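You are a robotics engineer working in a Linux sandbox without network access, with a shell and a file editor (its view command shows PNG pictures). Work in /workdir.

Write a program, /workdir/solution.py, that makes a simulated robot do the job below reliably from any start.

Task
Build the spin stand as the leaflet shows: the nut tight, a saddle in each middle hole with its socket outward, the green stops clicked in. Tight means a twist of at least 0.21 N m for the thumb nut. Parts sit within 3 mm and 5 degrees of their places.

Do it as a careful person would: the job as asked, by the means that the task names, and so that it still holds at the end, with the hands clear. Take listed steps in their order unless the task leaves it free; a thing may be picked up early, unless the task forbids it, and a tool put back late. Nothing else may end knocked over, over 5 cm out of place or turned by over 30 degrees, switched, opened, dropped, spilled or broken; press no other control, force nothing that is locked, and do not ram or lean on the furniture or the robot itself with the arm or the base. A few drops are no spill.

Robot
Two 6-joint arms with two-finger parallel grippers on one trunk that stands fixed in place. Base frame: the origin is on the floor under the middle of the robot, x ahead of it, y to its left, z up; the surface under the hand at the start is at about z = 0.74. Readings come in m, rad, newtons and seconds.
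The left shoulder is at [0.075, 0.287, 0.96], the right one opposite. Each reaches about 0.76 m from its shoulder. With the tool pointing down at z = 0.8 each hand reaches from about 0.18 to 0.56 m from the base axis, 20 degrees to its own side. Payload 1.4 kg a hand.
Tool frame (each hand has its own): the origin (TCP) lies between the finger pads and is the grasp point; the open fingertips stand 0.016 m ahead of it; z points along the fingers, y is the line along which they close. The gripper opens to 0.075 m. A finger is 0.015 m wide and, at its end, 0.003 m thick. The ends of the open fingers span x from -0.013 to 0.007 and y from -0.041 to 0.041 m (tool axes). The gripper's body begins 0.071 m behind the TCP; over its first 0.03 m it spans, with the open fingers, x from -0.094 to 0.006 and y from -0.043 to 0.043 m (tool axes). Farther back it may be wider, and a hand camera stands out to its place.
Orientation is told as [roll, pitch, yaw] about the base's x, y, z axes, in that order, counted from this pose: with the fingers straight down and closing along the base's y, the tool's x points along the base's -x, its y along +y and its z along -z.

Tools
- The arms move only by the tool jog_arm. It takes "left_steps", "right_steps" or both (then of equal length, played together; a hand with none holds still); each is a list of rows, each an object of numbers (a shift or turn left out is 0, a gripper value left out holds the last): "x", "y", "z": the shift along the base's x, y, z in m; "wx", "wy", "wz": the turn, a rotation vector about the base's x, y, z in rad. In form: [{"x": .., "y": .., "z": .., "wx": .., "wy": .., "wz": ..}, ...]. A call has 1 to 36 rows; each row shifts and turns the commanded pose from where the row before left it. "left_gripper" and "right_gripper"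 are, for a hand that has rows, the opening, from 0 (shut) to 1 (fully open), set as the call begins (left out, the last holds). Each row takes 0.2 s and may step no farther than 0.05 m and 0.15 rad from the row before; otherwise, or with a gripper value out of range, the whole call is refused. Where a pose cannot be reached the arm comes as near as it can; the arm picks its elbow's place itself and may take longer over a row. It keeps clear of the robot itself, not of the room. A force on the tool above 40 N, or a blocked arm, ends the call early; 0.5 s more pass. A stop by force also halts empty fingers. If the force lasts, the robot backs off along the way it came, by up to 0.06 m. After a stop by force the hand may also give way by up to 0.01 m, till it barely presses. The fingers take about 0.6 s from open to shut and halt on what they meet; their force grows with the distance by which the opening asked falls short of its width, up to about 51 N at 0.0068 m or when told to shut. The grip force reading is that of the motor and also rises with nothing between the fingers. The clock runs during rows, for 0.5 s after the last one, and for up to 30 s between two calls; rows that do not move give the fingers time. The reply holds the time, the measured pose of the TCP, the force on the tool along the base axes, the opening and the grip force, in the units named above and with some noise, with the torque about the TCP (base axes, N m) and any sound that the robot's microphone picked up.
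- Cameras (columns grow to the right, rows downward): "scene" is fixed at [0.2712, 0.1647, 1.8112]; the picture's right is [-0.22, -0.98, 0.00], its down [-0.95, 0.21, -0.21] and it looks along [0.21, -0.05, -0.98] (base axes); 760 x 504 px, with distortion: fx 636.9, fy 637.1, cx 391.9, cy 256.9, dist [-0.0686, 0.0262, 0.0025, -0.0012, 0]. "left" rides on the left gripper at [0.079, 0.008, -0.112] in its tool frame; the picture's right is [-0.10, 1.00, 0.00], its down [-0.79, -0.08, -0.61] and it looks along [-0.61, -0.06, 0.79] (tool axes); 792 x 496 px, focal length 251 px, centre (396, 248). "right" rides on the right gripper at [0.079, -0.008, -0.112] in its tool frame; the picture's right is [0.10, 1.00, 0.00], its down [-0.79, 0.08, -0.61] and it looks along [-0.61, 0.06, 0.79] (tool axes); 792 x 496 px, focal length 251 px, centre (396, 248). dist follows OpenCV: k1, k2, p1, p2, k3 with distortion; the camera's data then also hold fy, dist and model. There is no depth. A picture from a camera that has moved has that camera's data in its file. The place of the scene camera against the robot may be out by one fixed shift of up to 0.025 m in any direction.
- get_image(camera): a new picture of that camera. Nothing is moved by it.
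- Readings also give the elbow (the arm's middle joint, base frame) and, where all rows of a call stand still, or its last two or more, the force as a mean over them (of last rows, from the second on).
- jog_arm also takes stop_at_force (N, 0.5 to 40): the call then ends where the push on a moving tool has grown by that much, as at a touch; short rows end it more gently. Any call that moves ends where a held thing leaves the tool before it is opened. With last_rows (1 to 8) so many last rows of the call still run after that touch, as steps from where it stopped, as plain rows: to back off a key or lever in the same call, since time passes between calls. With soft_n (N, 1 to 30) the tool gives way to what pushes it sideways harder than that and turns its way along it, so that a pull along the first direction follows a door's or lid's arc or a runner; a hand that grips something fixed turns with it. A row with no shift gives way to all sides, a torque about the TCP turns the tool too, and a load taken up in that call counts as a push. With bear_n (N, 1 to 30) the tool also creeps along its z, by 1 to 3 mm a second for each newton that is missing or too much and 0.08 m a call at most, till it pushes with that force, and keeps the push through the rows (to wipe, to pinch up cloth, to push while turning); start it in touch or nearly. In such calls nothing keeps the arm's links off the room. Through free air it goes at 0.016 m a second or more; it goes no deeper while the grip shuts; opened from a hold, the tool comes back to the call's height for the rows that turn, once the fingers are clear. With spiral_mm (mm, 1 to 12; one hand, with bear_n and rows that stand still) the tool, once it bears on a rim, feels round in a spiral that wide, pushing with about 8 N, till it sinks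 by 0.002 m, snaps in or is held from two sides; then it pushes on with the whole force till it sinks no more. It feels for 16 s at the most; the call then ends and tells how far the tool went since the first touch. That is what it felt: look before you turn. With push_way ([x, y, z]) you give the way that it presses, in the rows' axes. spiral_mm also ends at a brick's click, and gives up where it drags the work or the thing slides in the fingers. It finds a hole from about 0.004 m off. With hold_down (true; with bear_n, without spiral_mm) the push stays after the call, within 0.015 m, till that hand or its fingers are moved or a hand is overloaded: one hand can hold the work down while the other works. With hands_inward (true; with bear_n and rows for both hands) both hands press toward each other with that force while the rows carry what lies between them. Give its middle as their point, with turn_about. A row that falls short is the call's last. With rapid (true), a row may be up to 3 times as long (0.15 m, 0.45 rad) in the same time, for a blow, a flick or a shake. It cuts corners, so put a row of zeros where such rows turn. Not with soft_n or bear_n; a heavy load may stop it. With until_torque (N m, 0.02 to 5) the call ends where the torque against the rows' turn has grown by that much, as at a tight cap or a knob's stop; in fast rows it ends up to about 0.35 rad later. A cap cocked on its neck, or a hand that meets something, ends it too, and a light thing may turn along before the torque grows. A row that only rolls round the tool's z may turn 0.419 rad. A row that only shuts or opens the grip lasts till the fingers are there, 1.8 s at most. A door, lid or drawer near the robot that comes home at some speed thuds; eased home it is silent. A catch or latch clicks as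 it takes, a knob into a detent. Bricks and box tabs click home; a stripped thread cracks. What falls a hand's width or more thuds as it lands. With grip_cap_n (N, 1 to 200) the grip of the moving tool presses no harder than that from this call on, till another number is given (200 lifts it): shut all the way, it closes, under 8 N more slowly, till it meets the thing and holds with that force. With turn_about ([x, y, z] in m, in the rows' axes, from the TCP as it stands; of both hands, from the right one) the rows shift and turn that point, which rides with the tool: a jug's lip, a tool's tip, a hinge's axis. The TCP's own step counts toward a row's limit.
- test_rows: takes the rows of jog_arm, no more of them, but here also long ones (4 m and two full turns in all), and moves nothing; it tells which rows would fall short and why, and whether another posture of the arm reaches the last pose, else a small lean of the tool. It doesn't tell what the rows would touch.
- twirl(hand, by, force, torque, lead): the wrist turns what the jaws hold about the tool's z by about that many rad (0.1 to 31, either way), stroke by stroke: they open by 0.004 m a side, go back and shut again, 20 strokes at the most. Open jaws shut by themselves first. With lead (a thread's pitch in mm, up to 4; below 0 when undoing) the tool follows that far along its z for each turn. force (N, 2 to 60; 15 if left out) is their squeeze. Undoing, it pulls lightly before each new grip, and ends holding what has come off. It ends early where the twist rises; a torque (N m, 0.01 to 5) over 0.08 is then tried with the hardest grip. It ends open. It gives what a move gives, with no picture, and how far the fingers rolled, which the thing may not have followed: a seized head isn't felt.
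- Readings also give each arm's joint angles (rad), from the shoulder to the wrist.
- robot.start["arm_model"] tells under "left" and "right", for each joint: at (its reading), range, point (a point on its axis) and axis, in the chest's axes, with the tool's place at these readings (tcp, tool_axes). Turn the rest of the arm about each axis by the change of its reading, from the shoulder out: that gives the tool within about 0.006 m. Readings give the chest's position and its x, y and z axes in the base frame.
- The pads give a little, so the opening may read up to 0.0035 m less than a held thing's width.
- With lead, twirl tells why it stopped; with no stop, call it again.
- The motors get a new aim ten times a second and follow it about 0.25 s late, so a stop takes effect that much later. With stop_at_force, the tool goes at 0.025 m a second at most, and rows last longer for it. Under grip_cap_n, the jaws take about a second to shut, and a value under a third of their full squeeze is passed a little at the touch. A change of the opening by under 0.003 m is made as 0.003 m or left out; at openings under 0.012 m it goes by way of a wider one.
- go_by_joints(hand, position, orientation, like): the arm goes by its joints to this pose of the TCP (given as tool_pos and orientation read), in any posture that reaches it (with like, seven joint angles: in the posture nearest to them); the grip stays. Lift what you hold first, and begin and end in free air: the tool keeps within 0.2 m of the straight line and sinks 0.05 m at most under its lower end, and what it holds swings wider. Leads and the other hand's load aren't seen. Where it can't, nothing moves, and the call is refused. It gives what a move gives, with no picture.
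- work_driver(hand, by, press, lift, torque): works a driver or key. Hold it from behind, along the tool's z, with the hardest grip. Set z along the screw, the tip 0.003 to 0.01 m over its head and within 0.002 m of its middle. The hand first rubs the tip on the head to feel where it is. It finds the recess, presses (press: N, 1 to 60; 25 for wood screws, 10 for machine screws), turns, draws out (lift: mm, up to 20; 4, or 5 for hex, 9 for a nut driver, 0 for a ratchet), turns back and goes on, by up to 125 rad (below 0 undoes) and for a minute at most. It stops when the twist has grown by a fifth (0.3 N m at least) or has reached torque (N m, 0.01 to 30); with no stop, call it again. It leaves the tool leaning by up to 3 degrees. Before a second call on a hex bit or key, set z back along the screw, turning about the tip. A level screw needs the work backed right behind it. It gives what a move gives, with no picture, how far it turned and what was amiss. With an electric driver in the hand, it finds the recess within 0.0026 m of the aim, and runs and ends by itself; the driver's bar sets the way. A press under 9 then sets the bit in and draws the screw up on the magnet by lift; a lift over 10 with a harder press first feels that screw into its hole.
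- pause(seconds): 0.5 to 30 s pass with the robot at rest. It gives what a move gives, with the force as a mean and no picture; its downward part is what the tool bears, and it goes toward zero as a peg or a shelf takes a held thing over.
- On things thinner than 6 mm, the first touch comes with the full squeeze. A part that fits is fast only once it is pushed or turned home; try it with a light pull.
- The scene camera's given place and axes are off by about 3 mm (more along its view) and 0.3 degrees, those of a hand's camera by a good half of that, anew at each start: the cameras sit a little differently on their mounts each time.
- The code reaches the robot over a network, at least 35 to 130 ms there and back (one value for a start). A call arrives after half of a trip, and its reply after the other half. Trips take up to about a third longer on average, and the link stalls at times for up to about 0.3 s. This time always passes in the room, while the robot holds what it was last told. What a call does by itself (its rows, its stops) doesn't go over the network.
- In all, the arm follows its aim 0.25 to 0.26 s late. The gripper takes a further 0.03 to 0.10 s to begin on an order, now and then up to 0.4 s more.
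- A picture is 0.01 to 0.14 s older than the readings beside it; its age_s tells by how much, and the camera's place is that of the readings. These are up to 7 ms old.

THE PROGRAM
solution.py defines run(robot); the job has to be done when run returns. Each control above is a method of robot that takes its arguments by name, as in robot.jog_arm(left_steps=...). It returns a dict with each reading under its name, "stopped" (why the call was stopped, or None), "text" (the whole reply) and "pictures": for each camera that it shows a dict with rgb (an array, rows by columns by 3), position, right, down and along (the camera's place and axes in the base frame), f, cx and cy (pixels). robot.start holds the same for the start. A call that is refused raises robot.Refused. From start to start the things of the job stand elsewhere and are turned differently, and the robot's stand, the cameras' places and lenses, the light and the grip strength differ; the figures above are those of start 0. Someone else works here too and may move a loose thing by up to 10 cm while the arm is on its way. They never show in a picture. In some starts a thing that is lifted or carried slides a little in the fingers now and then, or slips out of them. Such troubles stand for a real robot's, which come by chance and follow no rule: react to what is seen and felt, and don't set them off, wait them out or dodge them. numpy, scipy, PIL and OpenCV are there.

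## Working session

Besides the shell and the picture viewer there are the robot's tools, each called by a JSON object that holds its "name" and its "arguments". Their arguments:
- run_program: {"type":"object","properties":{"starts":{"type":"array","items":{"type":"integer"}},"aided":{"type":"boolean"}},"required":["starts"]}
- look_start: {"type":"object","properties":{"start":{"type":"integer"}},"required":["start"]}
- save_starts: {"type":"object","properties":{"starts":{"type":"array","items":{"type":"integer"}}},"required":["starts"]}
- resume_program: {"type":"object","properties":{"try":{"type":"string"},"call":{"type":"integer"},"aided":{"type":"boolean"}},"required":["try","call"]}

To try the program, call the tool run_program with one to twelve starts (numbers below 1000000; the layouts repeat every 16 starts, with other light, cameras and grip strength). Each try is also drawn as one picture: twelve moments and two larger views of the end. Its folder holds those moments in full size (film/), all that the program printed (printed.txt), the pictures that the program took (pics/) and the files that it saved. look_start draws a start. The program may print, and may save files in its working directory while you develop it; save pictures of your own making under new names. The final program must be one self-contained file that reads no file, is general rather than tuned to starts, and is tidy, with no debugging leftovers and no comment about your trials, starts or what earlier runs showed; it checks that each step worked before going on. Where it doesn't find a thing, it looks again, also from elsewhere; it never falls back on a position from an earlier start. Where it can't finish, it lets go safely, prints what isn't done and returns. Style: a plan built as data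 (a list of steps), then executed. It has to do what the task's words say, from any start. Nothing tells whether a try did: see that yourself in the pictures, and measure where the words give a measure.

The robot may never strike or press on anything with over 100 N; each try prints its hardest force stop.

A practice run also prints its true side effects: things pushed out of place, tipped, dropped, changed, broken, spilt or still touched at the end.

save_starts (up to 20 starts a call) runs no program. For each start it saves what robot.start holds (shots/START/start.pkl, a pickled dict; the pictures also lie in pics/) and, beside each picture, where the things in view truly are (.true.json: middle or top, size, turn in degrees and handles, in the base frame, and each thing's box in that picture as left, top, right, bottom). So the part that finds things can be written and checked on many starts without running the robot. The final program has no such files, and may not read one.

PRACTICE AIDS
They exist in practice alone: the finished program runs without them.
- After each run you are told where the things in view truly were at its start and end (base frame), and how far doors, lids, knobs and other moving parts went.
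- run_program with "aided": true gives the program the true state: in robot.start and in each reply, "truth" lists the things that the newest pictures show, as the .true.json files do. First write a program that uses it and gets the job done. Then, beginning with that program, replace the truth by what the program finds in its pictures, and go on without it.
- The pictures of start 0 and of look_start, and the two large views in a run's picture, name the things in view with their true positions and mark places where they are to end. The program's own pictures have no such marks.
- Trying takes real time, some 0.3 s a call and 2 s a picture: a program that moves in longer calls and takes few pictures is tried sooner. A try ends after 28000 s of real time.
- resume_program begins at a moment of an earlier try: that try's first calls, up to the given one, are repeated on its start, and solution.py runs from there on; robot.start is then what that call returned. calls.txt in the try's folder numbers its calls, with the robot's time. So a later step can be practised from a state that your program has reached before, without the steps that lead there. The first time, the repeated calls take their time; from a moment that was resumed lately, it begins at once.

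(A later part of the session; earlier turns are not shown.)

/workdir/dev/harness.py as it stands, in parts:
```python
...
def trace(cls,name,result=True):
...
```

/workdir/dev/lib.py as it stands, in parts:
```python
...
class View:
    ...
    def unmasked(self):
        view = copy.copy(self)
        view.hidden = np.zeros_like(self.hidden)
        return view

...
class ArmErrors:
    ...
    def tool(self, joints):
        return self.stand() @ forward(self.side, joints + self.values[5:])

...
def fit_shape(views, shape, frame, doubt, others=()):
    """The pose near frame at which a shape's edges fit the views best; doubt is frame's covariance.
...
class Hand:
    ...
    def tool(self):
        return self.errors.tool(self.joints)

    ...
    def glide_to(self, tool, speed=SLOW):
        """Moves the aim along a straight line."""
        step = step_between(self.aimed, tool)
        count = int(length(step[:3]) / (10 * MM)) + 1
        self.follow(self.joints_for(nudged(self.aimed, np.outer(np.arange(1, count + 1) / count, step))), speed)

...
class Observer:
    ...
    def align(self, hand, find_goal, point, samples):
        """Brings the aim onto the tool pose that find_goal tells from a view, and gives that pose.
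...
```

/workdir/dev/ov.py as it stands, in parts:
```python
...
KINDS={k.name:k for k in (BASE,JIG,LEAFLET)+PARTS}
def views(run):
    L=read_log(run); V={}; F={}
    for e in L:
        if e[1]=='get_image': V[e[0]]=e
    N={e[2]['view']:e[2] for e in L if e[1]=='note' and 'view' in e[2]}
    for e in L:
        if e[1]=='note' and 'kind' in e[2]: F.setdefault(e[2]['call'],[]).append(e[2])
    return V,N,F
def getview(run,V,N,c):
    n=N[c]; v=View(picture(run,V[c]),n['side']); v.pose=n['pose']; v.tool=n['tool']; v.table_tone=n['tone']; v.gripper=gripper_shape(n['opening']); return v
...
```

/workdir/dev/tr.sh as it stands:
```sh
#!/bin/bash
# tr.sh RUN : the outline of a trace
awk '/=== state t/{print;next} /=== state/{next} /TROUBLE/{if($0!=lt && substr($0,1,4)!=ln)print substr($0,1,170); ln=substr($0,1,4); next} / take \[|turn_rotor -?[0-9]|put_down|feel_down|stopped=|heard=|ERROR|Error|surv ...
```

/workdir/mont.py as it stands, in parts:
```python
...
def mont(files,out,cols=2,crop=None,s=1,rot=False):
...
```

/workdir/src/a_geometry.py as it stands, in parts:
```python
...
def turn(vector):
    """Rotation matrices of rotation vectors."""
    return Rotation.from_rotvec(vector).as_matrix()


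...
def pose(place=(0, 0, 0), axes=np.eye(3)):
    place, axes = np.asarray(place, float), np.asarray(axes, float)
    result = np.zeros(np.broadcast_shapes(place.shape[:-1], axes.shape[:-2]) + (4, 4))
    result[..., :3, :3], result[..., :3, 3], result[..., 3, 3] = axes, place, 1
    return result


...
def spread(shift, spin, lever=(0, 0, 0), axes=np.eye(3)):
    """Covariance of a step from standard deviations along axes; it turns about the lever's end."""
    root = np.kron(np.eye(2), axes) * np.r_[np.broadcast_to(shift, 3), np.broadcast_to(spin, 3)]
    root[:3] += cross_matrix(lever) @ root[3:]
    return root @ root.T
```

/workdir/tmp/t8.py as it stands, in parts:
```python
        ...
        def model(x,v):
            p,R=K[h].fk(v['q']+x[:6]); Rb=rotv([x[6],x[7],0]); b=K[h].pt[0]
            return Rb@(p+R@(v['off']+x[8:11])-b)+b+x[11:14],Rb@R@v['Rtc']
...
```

```bash
cd /workdir; grep -c "slipped" runs/*/trace.txt | grep -v ":0"; sed -n 759,948p runs/028_start18/trace.txt | grep -v "fit refit_carrier" | awk '/fit fit_held/{n++; if(n%2==0)next} {print}' | cut -c1-150 | head -130
```

```text
runs/028_start17/trace.txt:3
runs/028_start21/trace.txt:3
 314 === step 8 the black arm
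 314 mount black arm
 314  fetch black arm
 314   take [right black arm@[ 652 -122    7] [ 646.5 -165.2   21.0] y86 l37 r-15 open36 turn0 c4.5]
 314    reach [right black arm@[ 652 -122    7] [ 646.5 -165.2   21.0] y86 l37 r-15 open36 turn0 c4.5]
 314     go right [ 626.5 -163.6   98.4] y86 l37 r-15 0.036
 315        park.follow l rows17 trail[ 1.8  0.3 -0.8] F[2.4 3.3 1.2] Tz-0.04 open29.4
 316        go.follow r rows19 trail[-3.5 -2.2  2.3] F[-8.9 -0.9  0.4] Tz-0.09 open35.9
 316     align right . [1.0 0.0 9.5] 2
 317      look right hits 19/23 sd0.71 tool [ 624.9 -165.9  100.0] y86 l36 r-14 vs model [ 0.1 -0.1 -0.1]
 317        fit fit_lying black arm q0.67 n344 d[0.4 0.4 0.0]mm [-0.1  0.0 -0.3]deg
 318        align.sink_to r rows13 trail[1.4 4.1 2.9] F[-1.8  0.7  1.4] Tz0.04 open35.9
 319      look right hits 11/11 sd0.60 tool [ 643.5 -159.1   51.9] y87 l38 r-16 vs model [ 0.0  0.2 -0.0]
 319        fit fit_lying black arm q0.85 n293 d[-0.2 -0.3  0.1]mm [-0.0  0.0  0.0]deg
 320        align.sink_to r rows9 trail[ 1.0 -0.2 -0.9] F[-10.1  -0.4   0.8] Tz0.09 open35.9
 321      look right hits 10/11 sd0.65 tool [ 642.4 -164.1   45.1] y85 l37 r-15 vs model [-0.0  0.3 -0.0]
 321        fit fit_lying black arm q0.88 n312 d[ 0.4 -0.7  0.3]mm [-0.0  0.0 -0.1]deg
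 322        align.sink_to r rows10 trail[-1.1 -0.2 -1.5] F[-9.7 -0.6  0.7] Tz0.04 open35.9
 323      look right hits 11/11 sd0.57 tool [ 640.4 -164.9   44.4] y86 l37 r-14 vs model [-0.1  0.4 -0.1]
 323        fit fit_lying black arm q0.77 n429 d[-0.1  0.5 -0.0]mm [ 0.1 -0.0  0.1]deg
 323      -> [ 640.4 -165.1   46.6] y85 l37 r-15
 324       glide_to.follow r rows8 trail[-2.0 -0.6  0.9] F[-11.4  -0.9   5.1] Tz0.00 open36.2
 325      take.set_opening r rows1 trail[-1.5 -0.4 -0.0] F[-8.3 -0.9  4.1] Tz0.01 open22.7
 326    look right hits 8/8 sd0.50 tool [ 646.6 -165.4   20.9] y85 l37 r-14 vs model [-0.0  0.2  0.1]
 327      glide_to.follow r rows4 trail[-1.5 -1.7 -9.2] F[ 5.9  0.9 -2.2] Tz0.05 open22.7
 327   -> right
 327  set_down right black arm silver arm@[464 166  94] [   0.0    0.0 -740.0] y-90 l180 r0 0
 327   go right [423.5 152.0 146.3] y19 l33 r0 0.0227
 328      go.follow r rows29 trail[-4.6 -6.3 -7.0] F[-0.2 -1.1 -2.6] Tz0.02 open22.7
 328   align right . [-27.0   0.0  36.4] 3
 329    look right hits 26/34 sd0.50 tool [417.4 147.8 136.5] y19 l31 r-1 vs model [-0.1  0.6 -0.2]
 329      fit fit_held black arm q0.76 n343 d[-0.6 -0.8  0.7]mm [ 0.5 -0.3 -0.0]deg
 330      align.sink_to r rows11 trail[-0.1  1.7  0.7] F[ 2.0  3.4 -0.7] Tz0.04 open22.7
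 331    look right hits 21/26 sd0.53 tool [424.6 154.6 140.1] y19 l33 r-0 vs model [0.2 0.7 0.8]
 331      fit fit_held black arm q0.73 n342 d[-0.5 -0.7  0.6]mm [ 0.5 -0.3  0.0]deg
 332      align.sink_to r rows10 trail[ 1.2  1.5 -0.5] F[-2.8 -5.4 -3.6] Tz0.05 open22.7
 333    look right hits 21/27 sd0.49 tool [425.0 152.8 133.4] y18 l33 r-1 vs model [-0.0 -0.0 -0.8]
 333      fit fit_held black arm q0.76 n342 d[-0.5 -0.7  0.7]mm [ 0.5 -0.2  0.0]deg
 334      align.sink_to r rows10 trail[ 0.6  0.6 -0.4] F[-2.8 -5.2 -3.1] Tz0.09 open22.7
 335    look right hits 21/26 sd0.48 tool [424.3 153.7 135.3] y19 l33 r-1 vs model [-0.5 -0.1 -1.1]
 335      fit fit_held black arm q0.73 n340 d[-0.7 -0.8  0.6]mm [ 0.5 -0.2  0.0]deg
 336      align.sink_to r rows10 trail[-0.9 -0.3  0.1] F[ 0.2  2.2 -0.5] Tz0.09 open22.7
 337    look right hits 20/27 sd0.48 tool [424.0 153.5 137.7] y19 l33 r-0 vs model [-0.2  0.8  0.1]
 337      fit fit_held black arm q0.74 n341 d[-0.5 -0.7  0.6]mm [ 0.3 -0.3  0.0]deg
 338      align.sink_to r rows10 trail[-0.8 -0.8 -1.3] F[-0.9 -0.4 -2.3] Tz0.05 open22.7
 339    look right hits 23/29 sd0.45 tool [423.8 151.4 134.1] y19 l33 r-1 vs model [-0.0  0.4 -0.2]
 339      fit fit_held black arm q0.75 n340 d[-0.7 -0.8  0.6]mm [ 0.4 -0.2  0.0]deg
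 340      align.sink_to r rows10 trail[-0.1 -1.1 -3.0] F[ 7.8  9.4 -1.4] Tz0.05 open22.7
 341    look right hits 23/29 sd0.45 tool [424.6 150.9 132.5] y19 l33 r-1 vs model [ 0.1  0.1 -0.5]
 341      fit fit_held black arm q0.77 n343 d[-0.7 -0.8  0.6]mm [ 0.4 -0.2  0.0]deg
 342      align.sink_to r rows10 trail[-0.5 -1.1 -1.2] F[ 1.5  2.4 -2.4] Tz0.08 open22.7
 342    -> [423.9 152.7 137.1] y19 l33 r-1
 342   lower right [423.9 152.7 137.1] y19 l33 r-1 0.023
 343      glide_to.follow r rows8 trail[ 1.9 -0.1  4.4] F[-5.5 -9.8 -1.2] Tz0.06 open22.7
 344      lower.feel_down r rows2 trail[0.0 0.0 0.0] F[-1.6 -0.4  4.5] Tz-0.03 open21.3 stopped=stopped in row 2 (right hand): it sank and bears again
 344   height_over right silver arm@[464 166  94] [   0.0    0.0 -740.0] y-90 l180 r0
 345    look right hits 15/21 sd0.48 tool [422.1 155.1 116.3] y17 l37 r-1 vs model [ 0.8 -0.7  0.4]
 345      fit fit_held black arm q0.78 n331 d[-0.4  0.0  3.2]mm [ 2.0 -5.7  0.4]deg
 345    -> 0.01218
 346     glide_to.follow r rows14 trail[-2.2 -0.2 -1.2] F[-4.2 -7.9 -3.1] Tz-0.07 open21.3
 346   align right . [-28.7   0.1  33.6] 3
 347    look right hits 24/30 sd0.47 tool [421.4 153.2 140.5] y19 l33 r-0 vs model [-0.4  0.4  0.2]
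 347      fit fit_held black arm q0.77 n335 d[-0.8 -0.2  0.5]mm [0.6 0.1 0.1]deg
 348      align.sink_to r rows14 trail[-3.1  1.1  0.4] F[-6.7 -7.9 -1.1] Tz0.06 open21.3
 349    look right hits 28/34 sd0.44 tool [416.6 146.9 139.2] y19 l27 r0 vs model [-0.1  0.4  0.2]
 349      fit fit_held black arm q0.82 n335 d[-0.8 -0.3  0.6]mm [ 0.6  0.0 -0.0]deg
 350      align.sink_to r rows10 trail[ 0.6  0.1 -0.5] F[-6.3 -8.7 -1.9] Tz0.07 open21.3
 351    look right hits 28/35 sd0.41 tool [420.1 144.1 133.4] y18 l27 r-1 vs model [-0.0  0.2  0.1]
 351      fit fit_held black arm q0.78 n335 d[-0.8 -0.2  0.6]mm [ 0.8  0.0 -0.0]deg
 352      align.sink_to r rows10 trail[ 0.2 -0.6 -0.3] F[-6.1 -8.7 -2.3] Tz0.05 open21.3
 353    look right hits 28/36 sd0.40 tool [420.3 143.7 133.5] y18 l27 r-1 vs model [ 0.1  0.2 -0.0]
 353      fit fit_held black arm q0.80 n334 d[-0.8 -0.2  0.6]mm [ 0.7 -0.0 -0.0]deg
 354      align.sink_to r rows10 trail[ 0.9  0.0 -0.1] F[-2.4 -2.8  0.2] Tz0.07 open21.3
 355    look right hits 28/36 sd0.39 tool [420.4 144.3 133.5] y18 l27 r-1 vs model [-0.1  0.1  0.0]
 355      fit fit_held black arm q0.79 n334 d[-0.8 -0.3  0.6]mm [ 0.6 -0.1 -0.1]deg
 356      align.sink_to r rows10 trail[-0.2 -0.4  0.1] F[-6.0 -8.2 -1.4] Tz0.07 open21.3
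 357    look right hits 28/35 sd0.39 tool [420.2 143.8 133.6] y18 l27 r-1 vs model [ 0.2 -0.1  0.1]
 357      fit fit_held black arm q0.80 n334 d[-0.8 -0.2  0.6]mm [ 0.7 -0.0 -0.0]deg
 358      align.sink_to r rows10 trail[1.2 0.9 0.5] F[-5.6 -7.7 -0.4] Tz0.08 open21.3
 359    look right hits 29/35 sd0.39 tool [420.9 144.8 133.6] y18 l27 r-1 vs model [0.3 0.1 0.1]
 359      fit fit_held black arm q0.80 n335 d[-0.8 -0.3  0.6]mm [ 0.6 -0.0 -0.0]deg
 360      align.sink_to r rows10 trail[-0.2 -0.6  1.1] F[ 0.1 -0.2  1.0] Tz0.05 open21.3
 360    -> [425.2 153.0 137.5] y18 l27 r-1
 360   lower right [425.2 153.0 137.5] y18 l27 r-1 0.023
 361      glide_to.follow r rows7 trail[2.0 0.0 7.2] F[-5.7 -7.7  6.5] Tz0.04 open21.3
 362      lower.feel_down r rows2 trail[0.0 0.0 0.0] F[-0.6 -0.3  4.7] Tz0.01 open21.3 stopped=stopped in row 2 (right hand): it sank and bears again,
 362   height_over right silver arm@[464 166  94] [   0.0    0.0 -740.0] y-90 l180 r0
 363    look right hits 27/34 sd0.39 tool [420.3 131.8 120.0] y17 l29 r-2 vs model [ 0.0 -0.1  0.0]
 363      fit fit_held black arm q0.79 n333 d[-0.8 -0.3  0.6]mm [ 0.4 -0.2 -0.1]deg
 363    -> 0.01031
 364     glide_to.follow r rows21 trail[ 0.1 -1.2 -2.7] F[6.0 7.7 1.8] Tz-0.08 open21.3
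 364   align right . [-28.7   0.1  33.6] 3
 365    look right hits 29/34 sd0.41 tool [420.9 140.2 133.8] y17 l27 r-1 vs model [ 0.9 -0.5 -0.4]
 365      fit fit_held black arm q0.80 n333 d[-0.8 -0.3  0.6]mm [ 0.2 -0.2 -0.1]deg
 366      align.sink_to r rows12 trail[-2.1 -0.6  2.0] F[-4.4 -6.4  1.5] Tz0.08 open21.3
 367    look right hits 26/33 sd0.43 tool [417.4 144.3 139.4] y22 l26 r-1 vs model [-0.2  0.1  0.5]
 367      fit fit_held black arm q0.81 n333 d[-0.8 -0.4  0.7]mm [ 0.1 -0.2 -0.1]deg
 368      align.sink_to r rows9 trail[ 0.2  1.3 -0.2] F[-3.0 -1.9  3.5] Tz0.07 open21.3
 369    look right hits 24/31 sd0.43 tool [421.0 147.2 133.7] y21 l27 r-0 vs model [-0.7  0.6  0.2]
 369      fit fit_held black arm q0.80 n334 d[-0.8 -0.3  0.7]mm [ 0.2 -0.2 -0.0]deg
 370      align.sink_to r rows10 trail[-0.3  1.1 -0.2] F[-4.5 -4.4  3.4] Tz0.03 open21.3
 371    look right hits 24/32 sd0.42 tool [421.5 146.1 133.8] y21 l27 r-1 vs model [-0.5  0.4  0.1]
 371      fit fit_held black arm q0.81 n332 d[-0.8 -0.4  0.7]mm [ 0.2 -0.2 -0.1]deg
 372      align.sink_to r rows10 trail[-0.6  0.6  0.0] F[-4.1 -4.1 -0.2] Tz0.06 open21.3
 373    look right hits 25/32 sd0.41 tool [421.3 145.4 133.8] y21 l27 r-0 vs model [-0.6  0.4  0.1]
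 373      fit fit_held black arm q0.81 n333 d[-0.8 -0.4  0.7]mm [ 0.1 -0.2 -0.1]deg
 374      align.sink_to r rows10 trail[0.4 0.3 0.2] F[-6.8 -7.3  0.6] Tz0.05 open21.3
 375    look right hits 23/32 sd0.42 tool [422.7 144.5 133.8] y20 l27 r-1 vs model [-0.1  0.2  0.2]
 375      fit fit_held black arm q0.81 n333 d[-0.8 -0.4  0.7]mm [ 0.3 -0.2 -0.1]deg
 376      align.sink_to r rows10 trail[2.3 0.5 0.1] F[-5.7 -6.6  0.4] Tz0.06 open21.3
 377    look right hits 24/32 sd0.41 tool [424.2 145.3 133.7] y21 l27 r-0 vs model [ 0.2  0.2 -0.0]
 377      fit fit_held black arm q0.81 n332 d[-0.8 -0.4  0.7]mm [ 0.3 -0.2 -0.1]deg
 378      align.sink_to r rows10 trail[ 0.6 -0.5  0.2] F[-5.7 -5.8  0.7] Tz0.06 open21.3
 378    -> [426.2 151.4 137.8] y21 l27 r-1
 378   lower right [426.2 151.4 137.8] y21 l27 r-1 0.023
 379      glide_to.follow r rows7 trail[3.2 0.6 6.8] F[-6.3 -7.8  6.1] Tz0.01 open21.3
 380      lower.feel_down r rows2 trail[0.0 0.0 0.0] F[-1.5 -2.1  3.0] Tz-0.02 open21.3
 380    TROUBLE the right arm fell short: out of reach
 380   TROUBLE the right arm fell short: out of reach
 380  TROUBLE the right arm fell short: out of reach
 380 === state t2 at call 380 cpu 74
```

```bash
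cd /workdir; sed -n '1487,1560p;1805,1810p' runs/028_start18/trace.txt | grep -v "follow\|^ *[0-9]* *go " | cut -c1-200; grep "search" runs/028_start18/trace.txt | grep saddle | cut -c1-200; grep -n -B12 "slipped" runs/028_start17/trace.txt | head -16| cut -c1-160;  grep -n -B12 "slipped" runs/028_start21/trace.txt | head -16 | cut -c1-160
```

```text
 616 === step 12 the saddles
 616 mount saddle
 616  fetch saddle
 616   take [left saddle@[430 331   0] [432.5 331.6  20.6] y16 l-8 r-0 open46 turn0 c0.2]
 616    reach [left saddle@[430 331   0] [432.5 331.6  20.6] y16 l-8 r-0 open46 turn0 c0.2]
 618     align left . [1.0 0.0 9.5] 2
 619      look left hits 28/42 sd0.40 tool [420.4 331.3 116.8] y17 l-10 r0 vs model [0.2 0.5 0.5]
 619        fit fit_lying saddle q0.89 n94 d[-0.1 -0.0  0.0]mm [ 0.0 -0.0 -0.0]deg
 619        fit fit_lying saddle q0.76 n96 d[-0.1 -0.0  0.0]mm [ 0.0 -0.0 -0.1]deg
 620        align.sink_to l rows14 trail[ 2.9  8.8 -2.4] F[-1.1  4.3 19.5] Tz0.10 open46.4
 621      look left hits 12/17 sd0.54 tool [434.1 341.5  37.3] y16 l-7 r2 vs model [-0.2  0.6  0.1]
 621        fit fit_lying saddle q0.72 n126 d[ 2.6 -2.8  0.3]mm [ 0.0 -0.0 -1.2]deg
 621        fit fit_lying saddle q0.64 n126 d[ 2.6 -2.8  0.3]mm [ 0.0 -0.0 -1.4]deg
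 622        align.sink_to l rows9 trail[ 7.6 -4.6 -9.5] F[-2.5 -0.6  3.4] Tz0.05 open47.0
 623      look left hits 12/15 sd0.60 tool [443.0 323.1  26.1] y15 l-7 r-2 vs model [ 0.1 -0.2 -0.8]
 623        fit fit_lying saddle q0.07 n140 d[1.4 0.8 0.0]mm [ 0.0 -0.0 -0.2]deg
 623        fit fit_lying saddle q0.05 n141 d[ 0.8 -1.0  0.0]mm [ 0.0 -0.0 -2.6]deg
 623      TROUBLE the saddle is not where it was
 623     TROUBLE the saddle is not where it was
 623    TROUBLE the saddle is not where it was
 623   TROUBLE the saddle is not where it was
 623  TROUBLE the saddle is not where it was
 623 === state t3 at call 623 cpu 106
 623 === step 0 freeing the hands
 623 free_hands
 624    free_hands.set_opening l rows1 trail[ 3.8 -2.3 -4.9] F[-3.0 -0.2  2.5] Tz-0.01 open57.0
 626 === step 1 looking over the table
 626 survey
 627  tour left [-90.0 -20.0  40.0]
 629   look left hits 62/71 sd0.47 tool [279.3  76.8 204.3] y-18 l0 r-1 vs model [-0.8 -0.3  0.1]
 631   look left hits 31/42 sd0.57 tool [285.8 337.9 207.1] y19 l1 r8 vs model [ 0.2  0.1 -0.2]
 633   look left hits 29/37 sd0.61 tool [452.4 362.4 199.4] y7 l22 r-10 vs model [-0.1 -0.1 -0.5]
 635   look left hits 40/47 sd0.59 tool [474.4 134.1 201.3] y9 l26 r4 vs model [ 0.0 -0.5  0.0]
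 637   look left hits 43/54 sd0.64 tool [382.6  -6.4 208.2] y-49 l21 r2 vs model [ 0.4  0.5 -0.1]
 638   -> .
 638  tour right [-90.0 -20.0  40.0]
 640   look right hits 77/90 sd0.44 tool [278.0 -81.4 212.8] y17 l0 r0 vs model [-0.4 -0.4  0.4]
 642   look right hits 53/64 sd0.67 tool [ 281.3 -338.7  208.5] y-19 l0 r-8 vs model [ 0.1 -0.1 -0.0]
 644   look right hits 38/46 sd0.54 tool [ 456.0 -363.1  197.3] y-7 l22 r10 vs model [-0.4 -0.2 -0.2]
 646   look right hits 31/36 sd0.56 tool [ 472.1 -133.8  201.5] y-9 l26 r-4 vs model [-0.1  0.3  0.0]
 648   look right hits 33/41 sd0.57 tool [382.8   4.3 210.3] y49 l21 r-1 vs model [ 0.2 -0.5  0.0]
 649   -> .
 649  review_rotor .
 649  search leaflet 1 leaflet@[724 165   1] q0.61
 649  search saddle 4 saddle@[439 487   0] q0.86 saddle@[559 315   0] q0.84 saddle@[503 408   0] q0.80
 649  search green stop 4 green stop@[404 -28   8] q0.76 green stop@[ 326 -137    8] q0.75 green stop@[395  13   8] q0.72 green stop@[602 162   8] q0.71
 649 === state survey3 at call 649 cpu 115
 730 === state m11 at call 730 cpu 121
 730 mount saddle
 730  fetch saddle
 730   TROUBLE no saddle in sight
 730  TROUBLE no saddle in sight
 730 === state t4 at call 730 cpu 121
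  25  search saddle 4 saddle@[503 408   0] q0.81 saddle@[430 331   0] q0.80 saddle@[559 315   0] q0.80 saddle@[439 486   0] q0.79
 287  search saddle 4 saddle@[558 315   0] q0.88 saddle@[503 408   0] q0.83 saddle@[439 487   0] q0.82 saddle@[430 331   0] q0.80
 414  search saddle 4 saddle@[559 315   0] q0.84 saddle@[503 407   0] q0.83 saddle@[439 486   0] q0.78 saddle@[430 331   0] q0.77
 649  search saddle 4 saddle@[439 487   0] q0.86 saddle@[559 315   0] q0.84 saddle@[503 408   0] q0.80
697- 275      align.sink_to l rows10 trail[-0.1 -0.7  0.4] F[-0.2  0.6 -0.7] Tz0.01 open23.1
698- 276    look left hits 77/90 sd0.27 tool [438.3 155.4 138.3] y6 l-7 r-4 vs model [ 0.0  0.3 -0.1]
699- 276      fit fit_held black arm q0.68 n317 d[-3.7 -0.5 -0.6]mm [-0.1  0.4 -0.1]deg
700- 276      fit fit_held black arm q0.65 n327 d[-0.5 -0.2 -0.4]mm [-0.2  0.4 -0.2]deg
701- 276      fit refit_carrier silver arm q0.62 n419 d[-0.3  0.1  1.1]mm [-0.0 -0.1  0.0]deg
702- 276      fit refit_carrier silver arm q0.62 n418 d[-0.3  0.1  1.1]mm [-0.0 -0.1 -0.0]deg
703- 277      align.sink_to l rows11 trail[0.4 0.6 0.2] F[-8.7  2.1 -1.7] Tz0.01 open23.1
704- 277    -> [437.6 156.1 135.2] y7 l-15 r-1
705- 277   lower left [437.6 156.1 135.2] y7 l-15 r-1 0.0225
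706- 278      glide_to.follow l rows26 trail[-4.4  2.2  1.2] F[ 7.9 -1.2  3.3] Tz0.12 open23.1
707- 279      glide_to.follow l rows5 trail[-5.7  2.8  2.8] F[3.8 1.0 4.0] Tz0.10 open23.1
708- 280      glide_to.follow l rows11 trail[-4.8  3.6  7.2] F[ 8.0  0.7 13.3] Tz0.14 open9.5
709: 280    TROUBLE the black arm slipped out of the fingers
710: 280   TROUBLE the black arm slipped out of the fingers
711: 280  TROUBLE the black arm slipped out of the fingers
735- 307    look left hits 24/26 sd0.50 tool [492.3  79.5 141.7] y-117 l24 r-1 vs model [ 0.0 -0.1 -0.2]
736- 307      fit fit_held silver arm q0.44 n324 d[-1.0 -2.2 -0.4]mm [-0.1  0.3 -0.2]deg
737- 307      fit fit_held silver arm q0.47 n319 d[-0.0 -0.4 -0.2]mm [-0.0 -0.5 -0.4]deg
738- 307      fit refit_carrier red hub q0.52 n214 d[0.1 0.0 0.2]mm [ 0.1 -0.0  1.7]deg
739- 307      fit refit_carrier red hub q0.52 n213 d[0.1 0.0 0.2]mm [ 0.1 -0.0 -0.0]deg
740- 308      align.sink_to l rows11 trail[1.8 0.1 1.7] F[-10.5   4.0  -3.2] Tz0.01 open22.5
741- 309    look left hits 21/28 sd0.50 tool [495.5  78.3 143.0] y-115 l25 r-1 vs model [0.5 0.1 0.2]
742- 309      fit fit_held silver arm q0.45 n327 d[-0.9 -2.3  0.0]mm [-0.5  0.5 -0.3]deg
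743- 309      fit fit_held silver arm q0.49 n323 d[ 0.2  0.1 -0.5]mm [-0.2 -0.2 -0.4]deg
744- 309      fit refit_carrier red hub q0.50 n182 d[0.1 0.1 0.1]mm [ 0.1 -0.0 -1.6]deg
745- 309      fit refit_carrier red hub q0.53 n181 d[0.1 0.1 0.2]mm [ 0.1  0.0 -0.6]deg
746- 310      align.sink_to l rows12 trail[-3.9  2.8  1.0] F[ 1.0 -0.6  0.1] Tz0.06 open9.5
747: 310    TROUBLE the silver arm slipped out of the fingers
748: 310   TROUBLE the silver arm slipped out of the fingers
749: 310  TROUBLE the silver arm slipped out of the fingers
```

View /workdir/runs/028_start18/film.png

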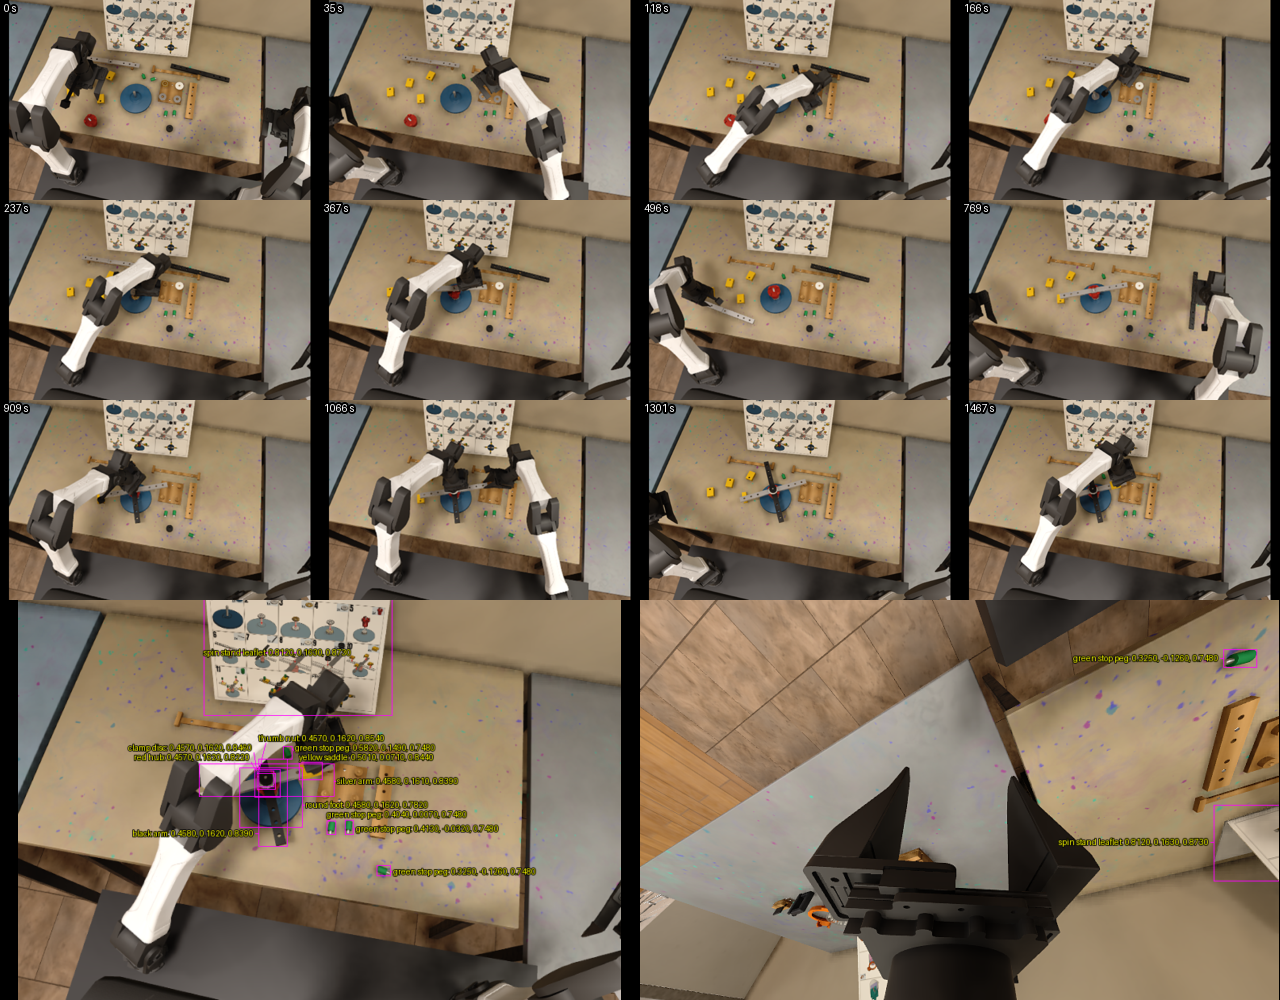

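```bash
cd /workdir/dev; python3 ov.py 028_start18 616:f 619:f 621:f 623:f 631:f 633:f -c 2 -s 640; sed -n '1478,1494p' ../runs/028_start18/trace.txt | cut -c1-160
```

```text
 612   look left hits 14/22 sd0.95 tool [464.3 160.3 160.6] y69 l18 r-0 vs model [ 0.2 -0.5 -0.2]
 612     fit fit_mounted thumb nut q0.82 n100 d[0.7 0.5 2.1]mm [-1.4  0.6 -0.0]deg
 613    park.follow l rows14 trail[0.9 2.3 0.1] F[2.8 2.4 1.3] Tz0.04 open47.8
 614    tighten.set_opening r rows1 trail[-2.8 -1.6 -2.3] F[ 7.2  2.2 -0.9] Tz0.02 open36.2
 615    glide_to.follow r rows4 trail[-0.6 -1.2 -3.0] F[-0.3  0.0 -1.4] Tz-0.02 open36.2
 616  look right hits 45/53 sd0.45 tool [510.5  27.3 129.5] y-71 l-36 r-1 vs model [ 0.6  0.2 -0.2]
 616    fit refit_carrier silver arm q0.85 n224 d[ 1.0 -1.1  0.1]mm [ 0.1  0.1 -1.7]deg
 616    fit refit_carrier silver arm q0.85 n224 d[ 1.0 -1.1  0.1]mm [ 0.1  0.1 -0.0]deg
 616 === state tighten2 at call 616 cpu 105
 616 === step 12 the saddles
 616 mount saddle
 616  fetch saddle
 616   take [left saddle@[430 331   0] [432.5 331.6  20.6] y16 l-8 r-0 open46 turn0 c0.2]
 616    reach [left saddle@[430 331   0] [432.5 331.6  20.6] y16 l-8 r-0 open46 turn0 c0.2]
 616     go left [432.4 331.6 100.6] y16 l-8 r-0 0.0458
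 617        park.follow r rows19 trail[-0.3  3.0 -1.3] F[ 3.5 -2.7  1.4] Tz-0.07 open36.2
 618        go.follow l rows11 trail[-11.6  -2.4  14.3] F[ 2.4  3.5 20.7] Tz0.11 open44.6
```

View /workdir/tmp/o.png

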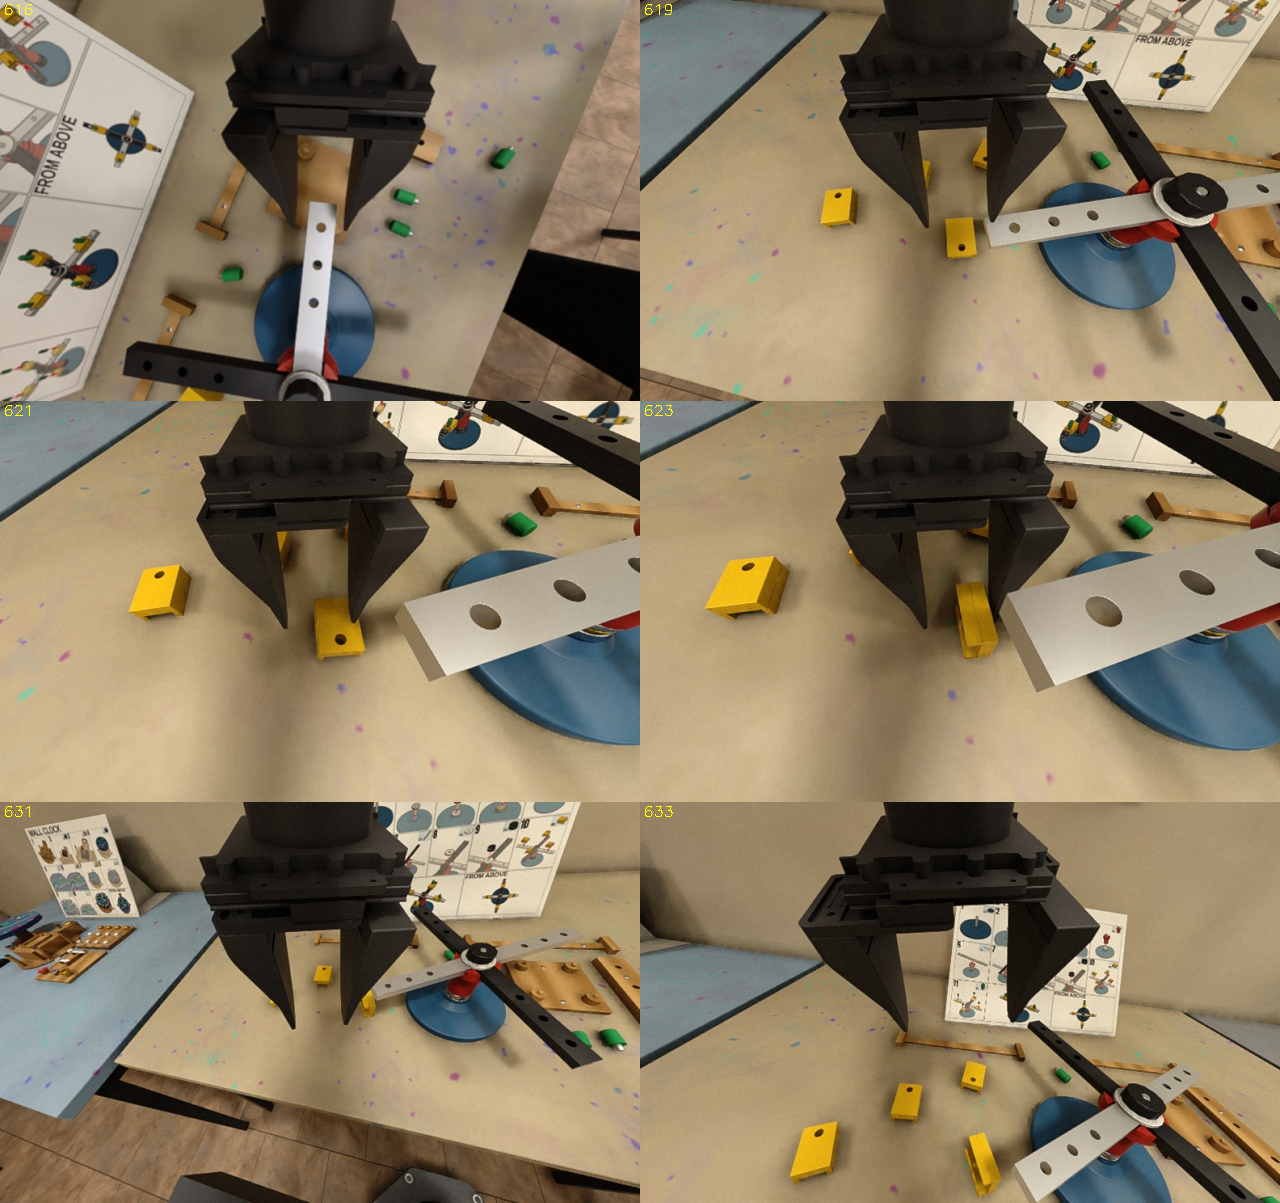

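```bash
cd /workdir; cat > dev/sh.sh <<'E'
#!/bin/bash
# sh.sh RUN FIRST LAST : a compact trace between two call numbers
awk -v a=$2 -v b=$3 '($1+0)>=a && ($1+0)<=b' /workdir/runs/$1/trace.txt | awk '/fit refit_carrier/{c++; if(c%2==1 && $0!~/ base /)next} /fit fit_held/{n++; if(n%2==0 && !full)next} {print}' full=$4 | sed -e 's/  */ /g' -e 's/ vs model.*//' -e 's/look \(left\|right\) hits/lk/' -e 's/fit fit_held/H/' -e 's/fit refit_carrier/C/' -e 's/fit fit_lying/L/' -e 's/\[ /[/g' -e 's/ Tz[-0-9.]*//' -e 's/align.sink_to/sink/' -e 's/glide_to.follow/glide/' | cut -c1-150
E
chmod +x dev/sh.sh; dev/tr.sh 028_start17 | head -20; dev/sh.sh 028_start17 226 277
```

```text
 2 survey
 25   take [left bearing ring@[495  35  18] [493.4  33.4  32.0] y-140 l-8 r-0 open50 turn0 c0.3]
       height 0.004721
 55   take [left ball cage@[568  33  18] [564.4  35.1  32.1] y-30 l28 r0 open50 turn0 c1.9]
       height 0.003594
 86   take [left bearing ring@[495 -36  18] [495.7 -32.2  31.3] y80 l-16 r0 open50 turn0 c1.0]
 115 take [left red hub@[332 285   0] [332.6 285.1  58.8] y-35 l4 r0 open70 turn0 c0.1]
 149 take [left silver arm@[651 367  12] [648.0 328.9  28.5] y-90 l9 r20 open36 turn0 c1.8]
       height 0.003873
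 197 lower.feel_down l rows2 trail[0.0 0.0 0.0] F[0.0 0.6 4.5] Tz-0.02 open21.8 stopped=stopped in row 2 (left hand): it sank and bears again, or is h
       height 0.02202
 211 lower.feel_down l rows2 trail[0.0 0.0 0.0] F[-1.2  0.2  4.0] Tz0.00 open21.4 stopped=stopped in row 2 (left hand): it sank and bears again, or is
       height -0.007677
 215 take [left black arm@[640  -9  13] [636.4  31.8  28.4] y-90 l26 r26 open36 turn0 c5.0]
 244 lower.feel_down l rows2 trail[ 1.0 -2.2  4.5] F[-2.0  0.8  4.8] Tz0.01 open23.1
       height 0.01813
 261 lower.feel_down l rows2 trail[3.3 3.3 6.3] F[-1.4  1.6  4.8] Tz-0.02 open23.1
       height 0.0231
 280    TROUBLE the black arm slipped out of the fingers
 280 === state t1 at call 280 cpu 43
 226 glide l rows10 trail[-1.3 -1.3 -0.4] F[-10.7 4.2 2.0] open35.4
 227 take.set_opening l rows1 trail[-0.4 -2.6 -0.1] F[-8.3 3.7 2.0] open23.1
 228 lk 7/9 sd0.51 tool [635.6 29.3 28.1] y-90 l27 r26
 229 glide l rows4 trail[-1.8 -1.6 -9.2] F[1.4 -0.2 -4.5] open23.1
 229 -> left
 229 set_down left black arm silver arm@[470 161 94] [0.0 0.0 -740.0] y90 l180 r0 0.0005
 229 go left [432.9 158.4 148.1] y3 l24 r0 0.0231
 230 go.follow l rows27 trail[-6.9 -3.1 -7.0] F[5.2 -2.2 -1.7] open23.1
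 230 align left . [-27.2 0.0 31.1] 3
 231 lk 40/52 sd0.45 tool [426.0 153.0 141.4] y2 l23 r0
 231 H black arm q0.68 n353 d[-0.4 0.4 -0.2]mm [-0.7 0.8 0.1]deg
 231 C silver arm q0.57 n423 d[-0.5 0.5 0.9]mm [0.0 -0.1 0.0]deg
 232 sink l rows12 trail[3.5 2.0 5.6] F[0.4 -1.0 0.8] open23.1
 233 lk 33/45 sd0.46 tool [436.7 159.3 147.4] y7 l26 r1
 233 H black arm q0.67 n349 d[-0.9 0.4 0.3]mm [-0.6 0.7 0.0]deg
 233 C silver arm q0.62 n418 d[-0.5 0.4 0.9]mm [-0.0 -0.2 0.0]deg
 234 sink l rows9 trail[1.2 0.8 0.5] F[0.5 1.0 1.6] open23.1
 235 lk 36/46 sd0.43 tool [434.1 158.1 138.8] y6 l25 r1
 235 H black arm q0.65 n356 d[0.3 0.4 -0.2]mm [-0.7 0.8 0.0]deg
 235 C silver arm q0.60 n426 d[-0.5 0.4 0.9]mm [0.0 -0.1 0.0]deg
 236 sink l rows10 trail[-2.0 1.1 -0.9] F[4.2 -1.6 -2.0] open23.1
 237 lk 35/46 sd0.42 tool [430.3 157.8 136.9] y6 l25 r1
 237 H black arm q0.68 n351 d[-1.1 0.4 0.6]mm [-0.5 0.6 0.0]deg
 237 C silver arm q0.59 n428 d[-0.5 0.5 0.9]mm [0.0 -0.1 -0.0]deg
 238 sink l rows10 trail[0.1 1.0 -0.5] F[-0.7 1.6 0.7] open23.1
 239 lk 35/46 sd0.41 tool [432.5 157.3 138.1] y5 l25 r1
 239 H black arm q0.69 n352 d[-0.6 0.4 -0.0]mm [-0.7 0.8 0.0]deg
 239 C silver arm q0.59 n423 d[-0.5 0.5 0.8]mm [0.0 -0.1 0.0]deg
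 239 -> [432.6 157.1 138.2] y6 l25 r1
 239 lower left [432.6 157.1 138.2] y6 l25 r1 0.0225
 240 glide l rows7 trail[0.1 0.3 0.6] F[-0.7 -0.5 1.9] open23.1
 241 glide l rows4 trail[0.3 -0.3 2.9] F[-5.3 2.1 6.0] open23.1
 242 glide l rows5 trail[1.5 -0.2 3.4] F[-3.5 0.5 8.3] open23.1
 243 glide l rows2 trail[1.8 -0.5 4.8] F[-3.0 1.3 8.7] open23.1
 244 lower.feel_down l rows2 trail[1.0 -2.2 4.5] F[-2.0 0.8 4.8] open23.1
 244 height_over left silver arm@[470 161 94] [0.0 0.0 -740.0] y90 l180 r0
 245 lk 32/42 sd0.40 tool [434.5 156.1 115.2] y5 l26 r2
 245 H black arm q0.72 n306 d[-0.9 -0.2 13.5]mm [2.5 -19.5 -0.8]deg
 245 C silver arm q0.62 n432 d[-0.8 0.1 1.0]mm [0.5 -0.3 -0.0]deg
 245 -> 0.01813
 246 glide l rows10 trail[-2.6 -2.9 -5.5] F[0.1 -0.6 -5.0] open23.1
 246 align left . [-32.4 0.3 18.5] 3
 247 lk 36/49 sd0.41 tool [429.0 152.9 136.8] y5 l24 r-0
 247 H black arm q0.75 n306 d[-2.0 -0.0 0.8]mm [-0.3 -0.4 -0.0]deg
 247 C silver arm q0.59 n427 d[-0.3 0.4 0.9]mm [0.1 -0.1 -0.0]deg
 248 sink l rows19 trail[-1.1 -3.1 -0.2] F[0.2 -0.7 0.9] open23.1
 249 lk 60/70 sd0.33 tool [436.9 155.3 140.5] y8 l5 r-1
 249 H black arm q0.72 n304 d[-0.2 0.1 1.8]mm [-0.1 -0.7 0.1]deg
 249 C silver arm q0.56 n427 d[-0.3 0.4 1.0]mm [-0.0 -0.1 -0.0]deg
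 250 sink l rows9 trail[0.2 0.1 0.1] F[-1.4 0.2 -0.6] open23.1
 251 lk 59/69 sd0.32 tool [436.7 157.3 137.7] y6 l4 r-0
 251 H black arm q0.72 n305 d[-0.5 0.1 1.4]mm [-0.1 -0.5 0.1]deg
 251 C silver arm q0.54 n426 d[-0.3 0.4 0.9]mm [0.0 -0.1 0.0]deg
 252 sink l rows9 trail[-2.0 -0.9 0.3] F[0.7 0.8 0.5] open23.1
 253 lk 60/70 sd0.32 tool [434.8 156.3 138.2] y6 l4 r-0
 253 H black arm q0.73 n307 d[-0.2 0.1 1.6]mm [-0.1 -0.6 0.1]deg
 253 C silver arm q0.54 n425 d[-0.3 0.3 0.9]mm [0.0 -0.1 -0.0]deg
 254 sink l rows9 trail[-0.2 0.3 0.4] F[-0.7 -0.2 0.3] open23.1
 255 lk 62/71 sd0.31 tool [436.4 156.5 137.6] y6 l4 r-0
 255 H black arm q0.72 n306 d[-0.0 0.2 3.2]mm [0.0 -1.0 0.1]deg
 255 C silver arm q0.54 n429 d[-0.3 0.4 0.9]mm [0.0 -0.1 -0.0]deg
 256 sink l rows9 trail[0.5 -0.6 0.3] F[0.0 -0.3 0.6] open23.1
 257 lk 60/72 sd0.31 tool [437.6 156.7 137.4] y6 l4 r-0
 257 H black arm q0.73 n308 d[-0.6 0.1 1.8]mm [-0.1 -0.6 0.1]deg
 257 C silver arm q0.56 n425 d[-0.3 0.4 0.9]mm [0.0 -0.1 -0.0]deg
 257 -> [436.8 156.9 137.5] y6 l5 r-0
 257 lower left [436.8 156.9 137.5] y6 l5 r-0 0.0225
 258 glide l rows7 trail[-0.3 -0.0 1.3] F[0.5 0.3 1.0] open23.1
 259 glide l rows4 trail[-0.4 0.2 2.9] F[0.0 0.1 7.6] open23.1
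 260 glide l rows5 trail[1.1 -0.3 5.7] F[-0.2 1.3 10.9] open23.1
 261 lower.feel_down l rows2 trail[3.3 3.3 6.3] F[-1.4 1.6 4.8] open23.1
 261 height_over left silver arm@[470 161 94] [0.0 0.0 -740.0] y90 l180 r0
 262 lk 56/68 sd0.30 tool [438.9 157.8 119.4] y6 l4 r-1
 262 H black arm q0.64 n321 d[2.1 1.0 15.0]mm [2.2 -20.2 0.9]deg
 262 C silver arm q0.56 n426 d[-0.3 0.5 1.1]mm [-0.5 -0.1 -0.0]deg
 262 -> 0.0231
 263 glide l rows8 trail[1.1 2.4 -6.1] F[6.8 -1.8 -1.1] open23.1
 263 align left . [-35.5 0.8 3.6] 3
 264 lk 57/68 sd0.32 tool [438.1 160.0 135.4] y6 l4 r0
 264 H black arm q0.68 n315 d[-1.7 -0.2 0.3]mm [-0.1 0.1 -0.1]deg
 264 C silver arm q0.59 n423 d[-0.4 0.0 1.0]mm [-0.0 -0.1 -0.0]deg
 265 sink l rows15 trail[3.2 4.1 -2.3] F[-8.5 1.7 -2.8] open23.1
 266 lk 78/90 sd0.28 tool [442.9 160.6 138.8] y6 l-5 r-3
 266 H black arm q0.70 n314 d[-3.9 -0.5 -0.5]mm [-0.1 0.4 -0.1]deg
 266 C silver arm q0.65 n425 d[-0.2 0.1 1.1]mm [0.0 -0.1 0.0]deg
 267 sink l rows10 trail[-0.0 -0.6 -1.7] F[-7.8 2.5 -2.9] open23.1
 268 lk 80/94 sd0.27 tool [438.4 155.2 136.4] y6 l-7 r-4
 268 H black arm q0.67 n308 d[-3.3 -0.1 2.4]mm [-0.0 -0.5 -0.0]deg
 268 C silver arm q0.63 n423 d[-0.2 0.1 1.1]mm [-0.0 -0.1 -0.0]deg
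 269 sink l rows11 trail[-1.4 0.5 -0.7] F[-7.8 2.0 -2.5] open23.1
 270 lk 80/93 sd0.27 tool [436.8 155.4 137.6] y6 l-7 r-4
 270 H black arm q0.68 n315 d[-3.6 -0.6 -1.6]mm [-0.2 0.6 -0.2]deg
 270 C silver arm q0.62 n422 d[-0.2 0.1 1.1]mm [0.0 -0.1 0.0]deg
 271 sink l rows11 trail[-0.8 1.3 -0.5] F[-7.9 3.6 -2.0] open23.1
 272 lk 81/92 sd0.27 tool [437.9 157.9 137.5] y6 l-7 r-4
 272 H black arm q0.69 n312 d[-3.9 -0.3 1.5]mm [-0.0 0.1 -0.1]deg
 272 C silver arm q0.62 n426 d[-0.2 0.1 1.1]mm [0.0 -0.1 -0.0]deg
 273 sink l rows10 trail[0.8 0.8 0.2] F[-7.5 1.8 -2.0] open23.1
 274 lk 77/91 sd0.27 tool [439.4 156.7 137.6] y6 l-7 r-4
 274 H black arm q0.69 n312 d[-3.5 -0.2 1.3]mm [-0.1 -0.1 -0.1]deg
 274 C silver arm q0.64 n422 d[-0.2 0.1 1.1]mm [0.0 -0.1 -0.0]deg
 275 sink l rows10 trail[-0.1 -0.7 0.4] F[-0.2 0.6 -0.7] open23.1
 276 lk 77/90 sd0.27 tool [438.3 155.4 138.3] y6 l-7 r-4
 276 H black arm q0.68 n317 d[-3.7 -0.5 -0.6]mm [-0.1 0.4 -0.1]deg
 276 C silver arm q0.62 n418 d[-0.3 0.1 1.1]mm [-0.0 -0.1 -0.0]deg
 277 sink l rows11 trail[0.4 0.6 0.2] F[-8.7 2.1 -1.7] open23.1
 277 -> [437.6 156.1 135.2] y7 l-15 r-1
 277 lower left [437.6 156.1 135.2] y7 l-15 r-1 0.0225
```

```bash
cd /workdir/dev; python3 - <<'E'
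from ov import *
ims=[]
for run,c in (('028_start17',239),('028_start17',241-2+6),('028_start18',214),('028_start18',238),('028_start18',335),('028_start18',353)):
    V,N,F=views(run); v=getview(run,V,N,c)
    im=cv2.resize((255*(v.rgb[::-1,::-1,::-1][130:496,246:546]/255.)**0.55).astype(np.uint8),None,fx=1.42,fy=1.42,interpolation=cv2.INTER_CUBIC)
    cv2.putText(im,f'{run[-2:]} {c}',(3,14),0,0.5,(0,255,255),1); ims.append(im)
    n=N[c]; K=KINDS[n['load']]; T=v.tool@n['held']
    out=[]
    for r in range(-24,25,4):
        T2=T@pose((0,0,.005),turn(X*r*DEG))@pose((0,0,-.005))
        f=fit_shape([v.unmasked()],K.shape,T2,spread(1.5*MM,0.01),[(v.gripper,v.tool)])
        out.append(f'{r}:{f.quality:.2f}')
    print(run,c,n['opening'],*out)
mont(ims,'/workdir/tmp/o.png',3)
E
```

```text
028_start17 239 0.0231 -24:0.50 -20:0.50 -16:0.51 -12:0.52 -8:0.52 -4:0.56 0:0.65 4:0.68 8:0.69 12:0.69 16:0.56 20:0.62 24:0.76
028_start17 245 0.0231 -24:0.25 -20:0.26 -16:0.27 -12:0.26 -8:0.30 -4:0.30 0:0.35 4:0.34 8:0.34 12:0.35 16:0.28 20:0.26 24:0.27
028_start18 214 0.0227 -24:0.42 -20:0.43 -16:0.43 -12:0.44 -8:0.44 -4:0.46 0:0.66 4:0.69 8:0.73 12:0.60 16:0.64 20:0.57 24:0.50
028_start18 238 0.0213 -24:0.47 -20:0.49 -16:0.49 -12:0.51 -8:0.55 -4:0.60 0:0.82 4:0.81 8:0.74 12:0.71 16:0.68 20:0.53 24:0.47
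028_start18 335 0.0227 -24:0.49 -20:0.50 -16:0.51 -12:0.54 -8:0.56 -4:0.58 0:0.73 4:0.75 8:0.78 12:0.78 16:0.78 20:0.58 24:0.57
028_start18 353 0.0213 -24:0.53 -20:0.52 -16:0.56 -12:0.59 -8:0.62 -4:0.64 0:0.80 4:0.80 8:0.78 12:0.77 16:0.58 20:0.58 24:0.54
```

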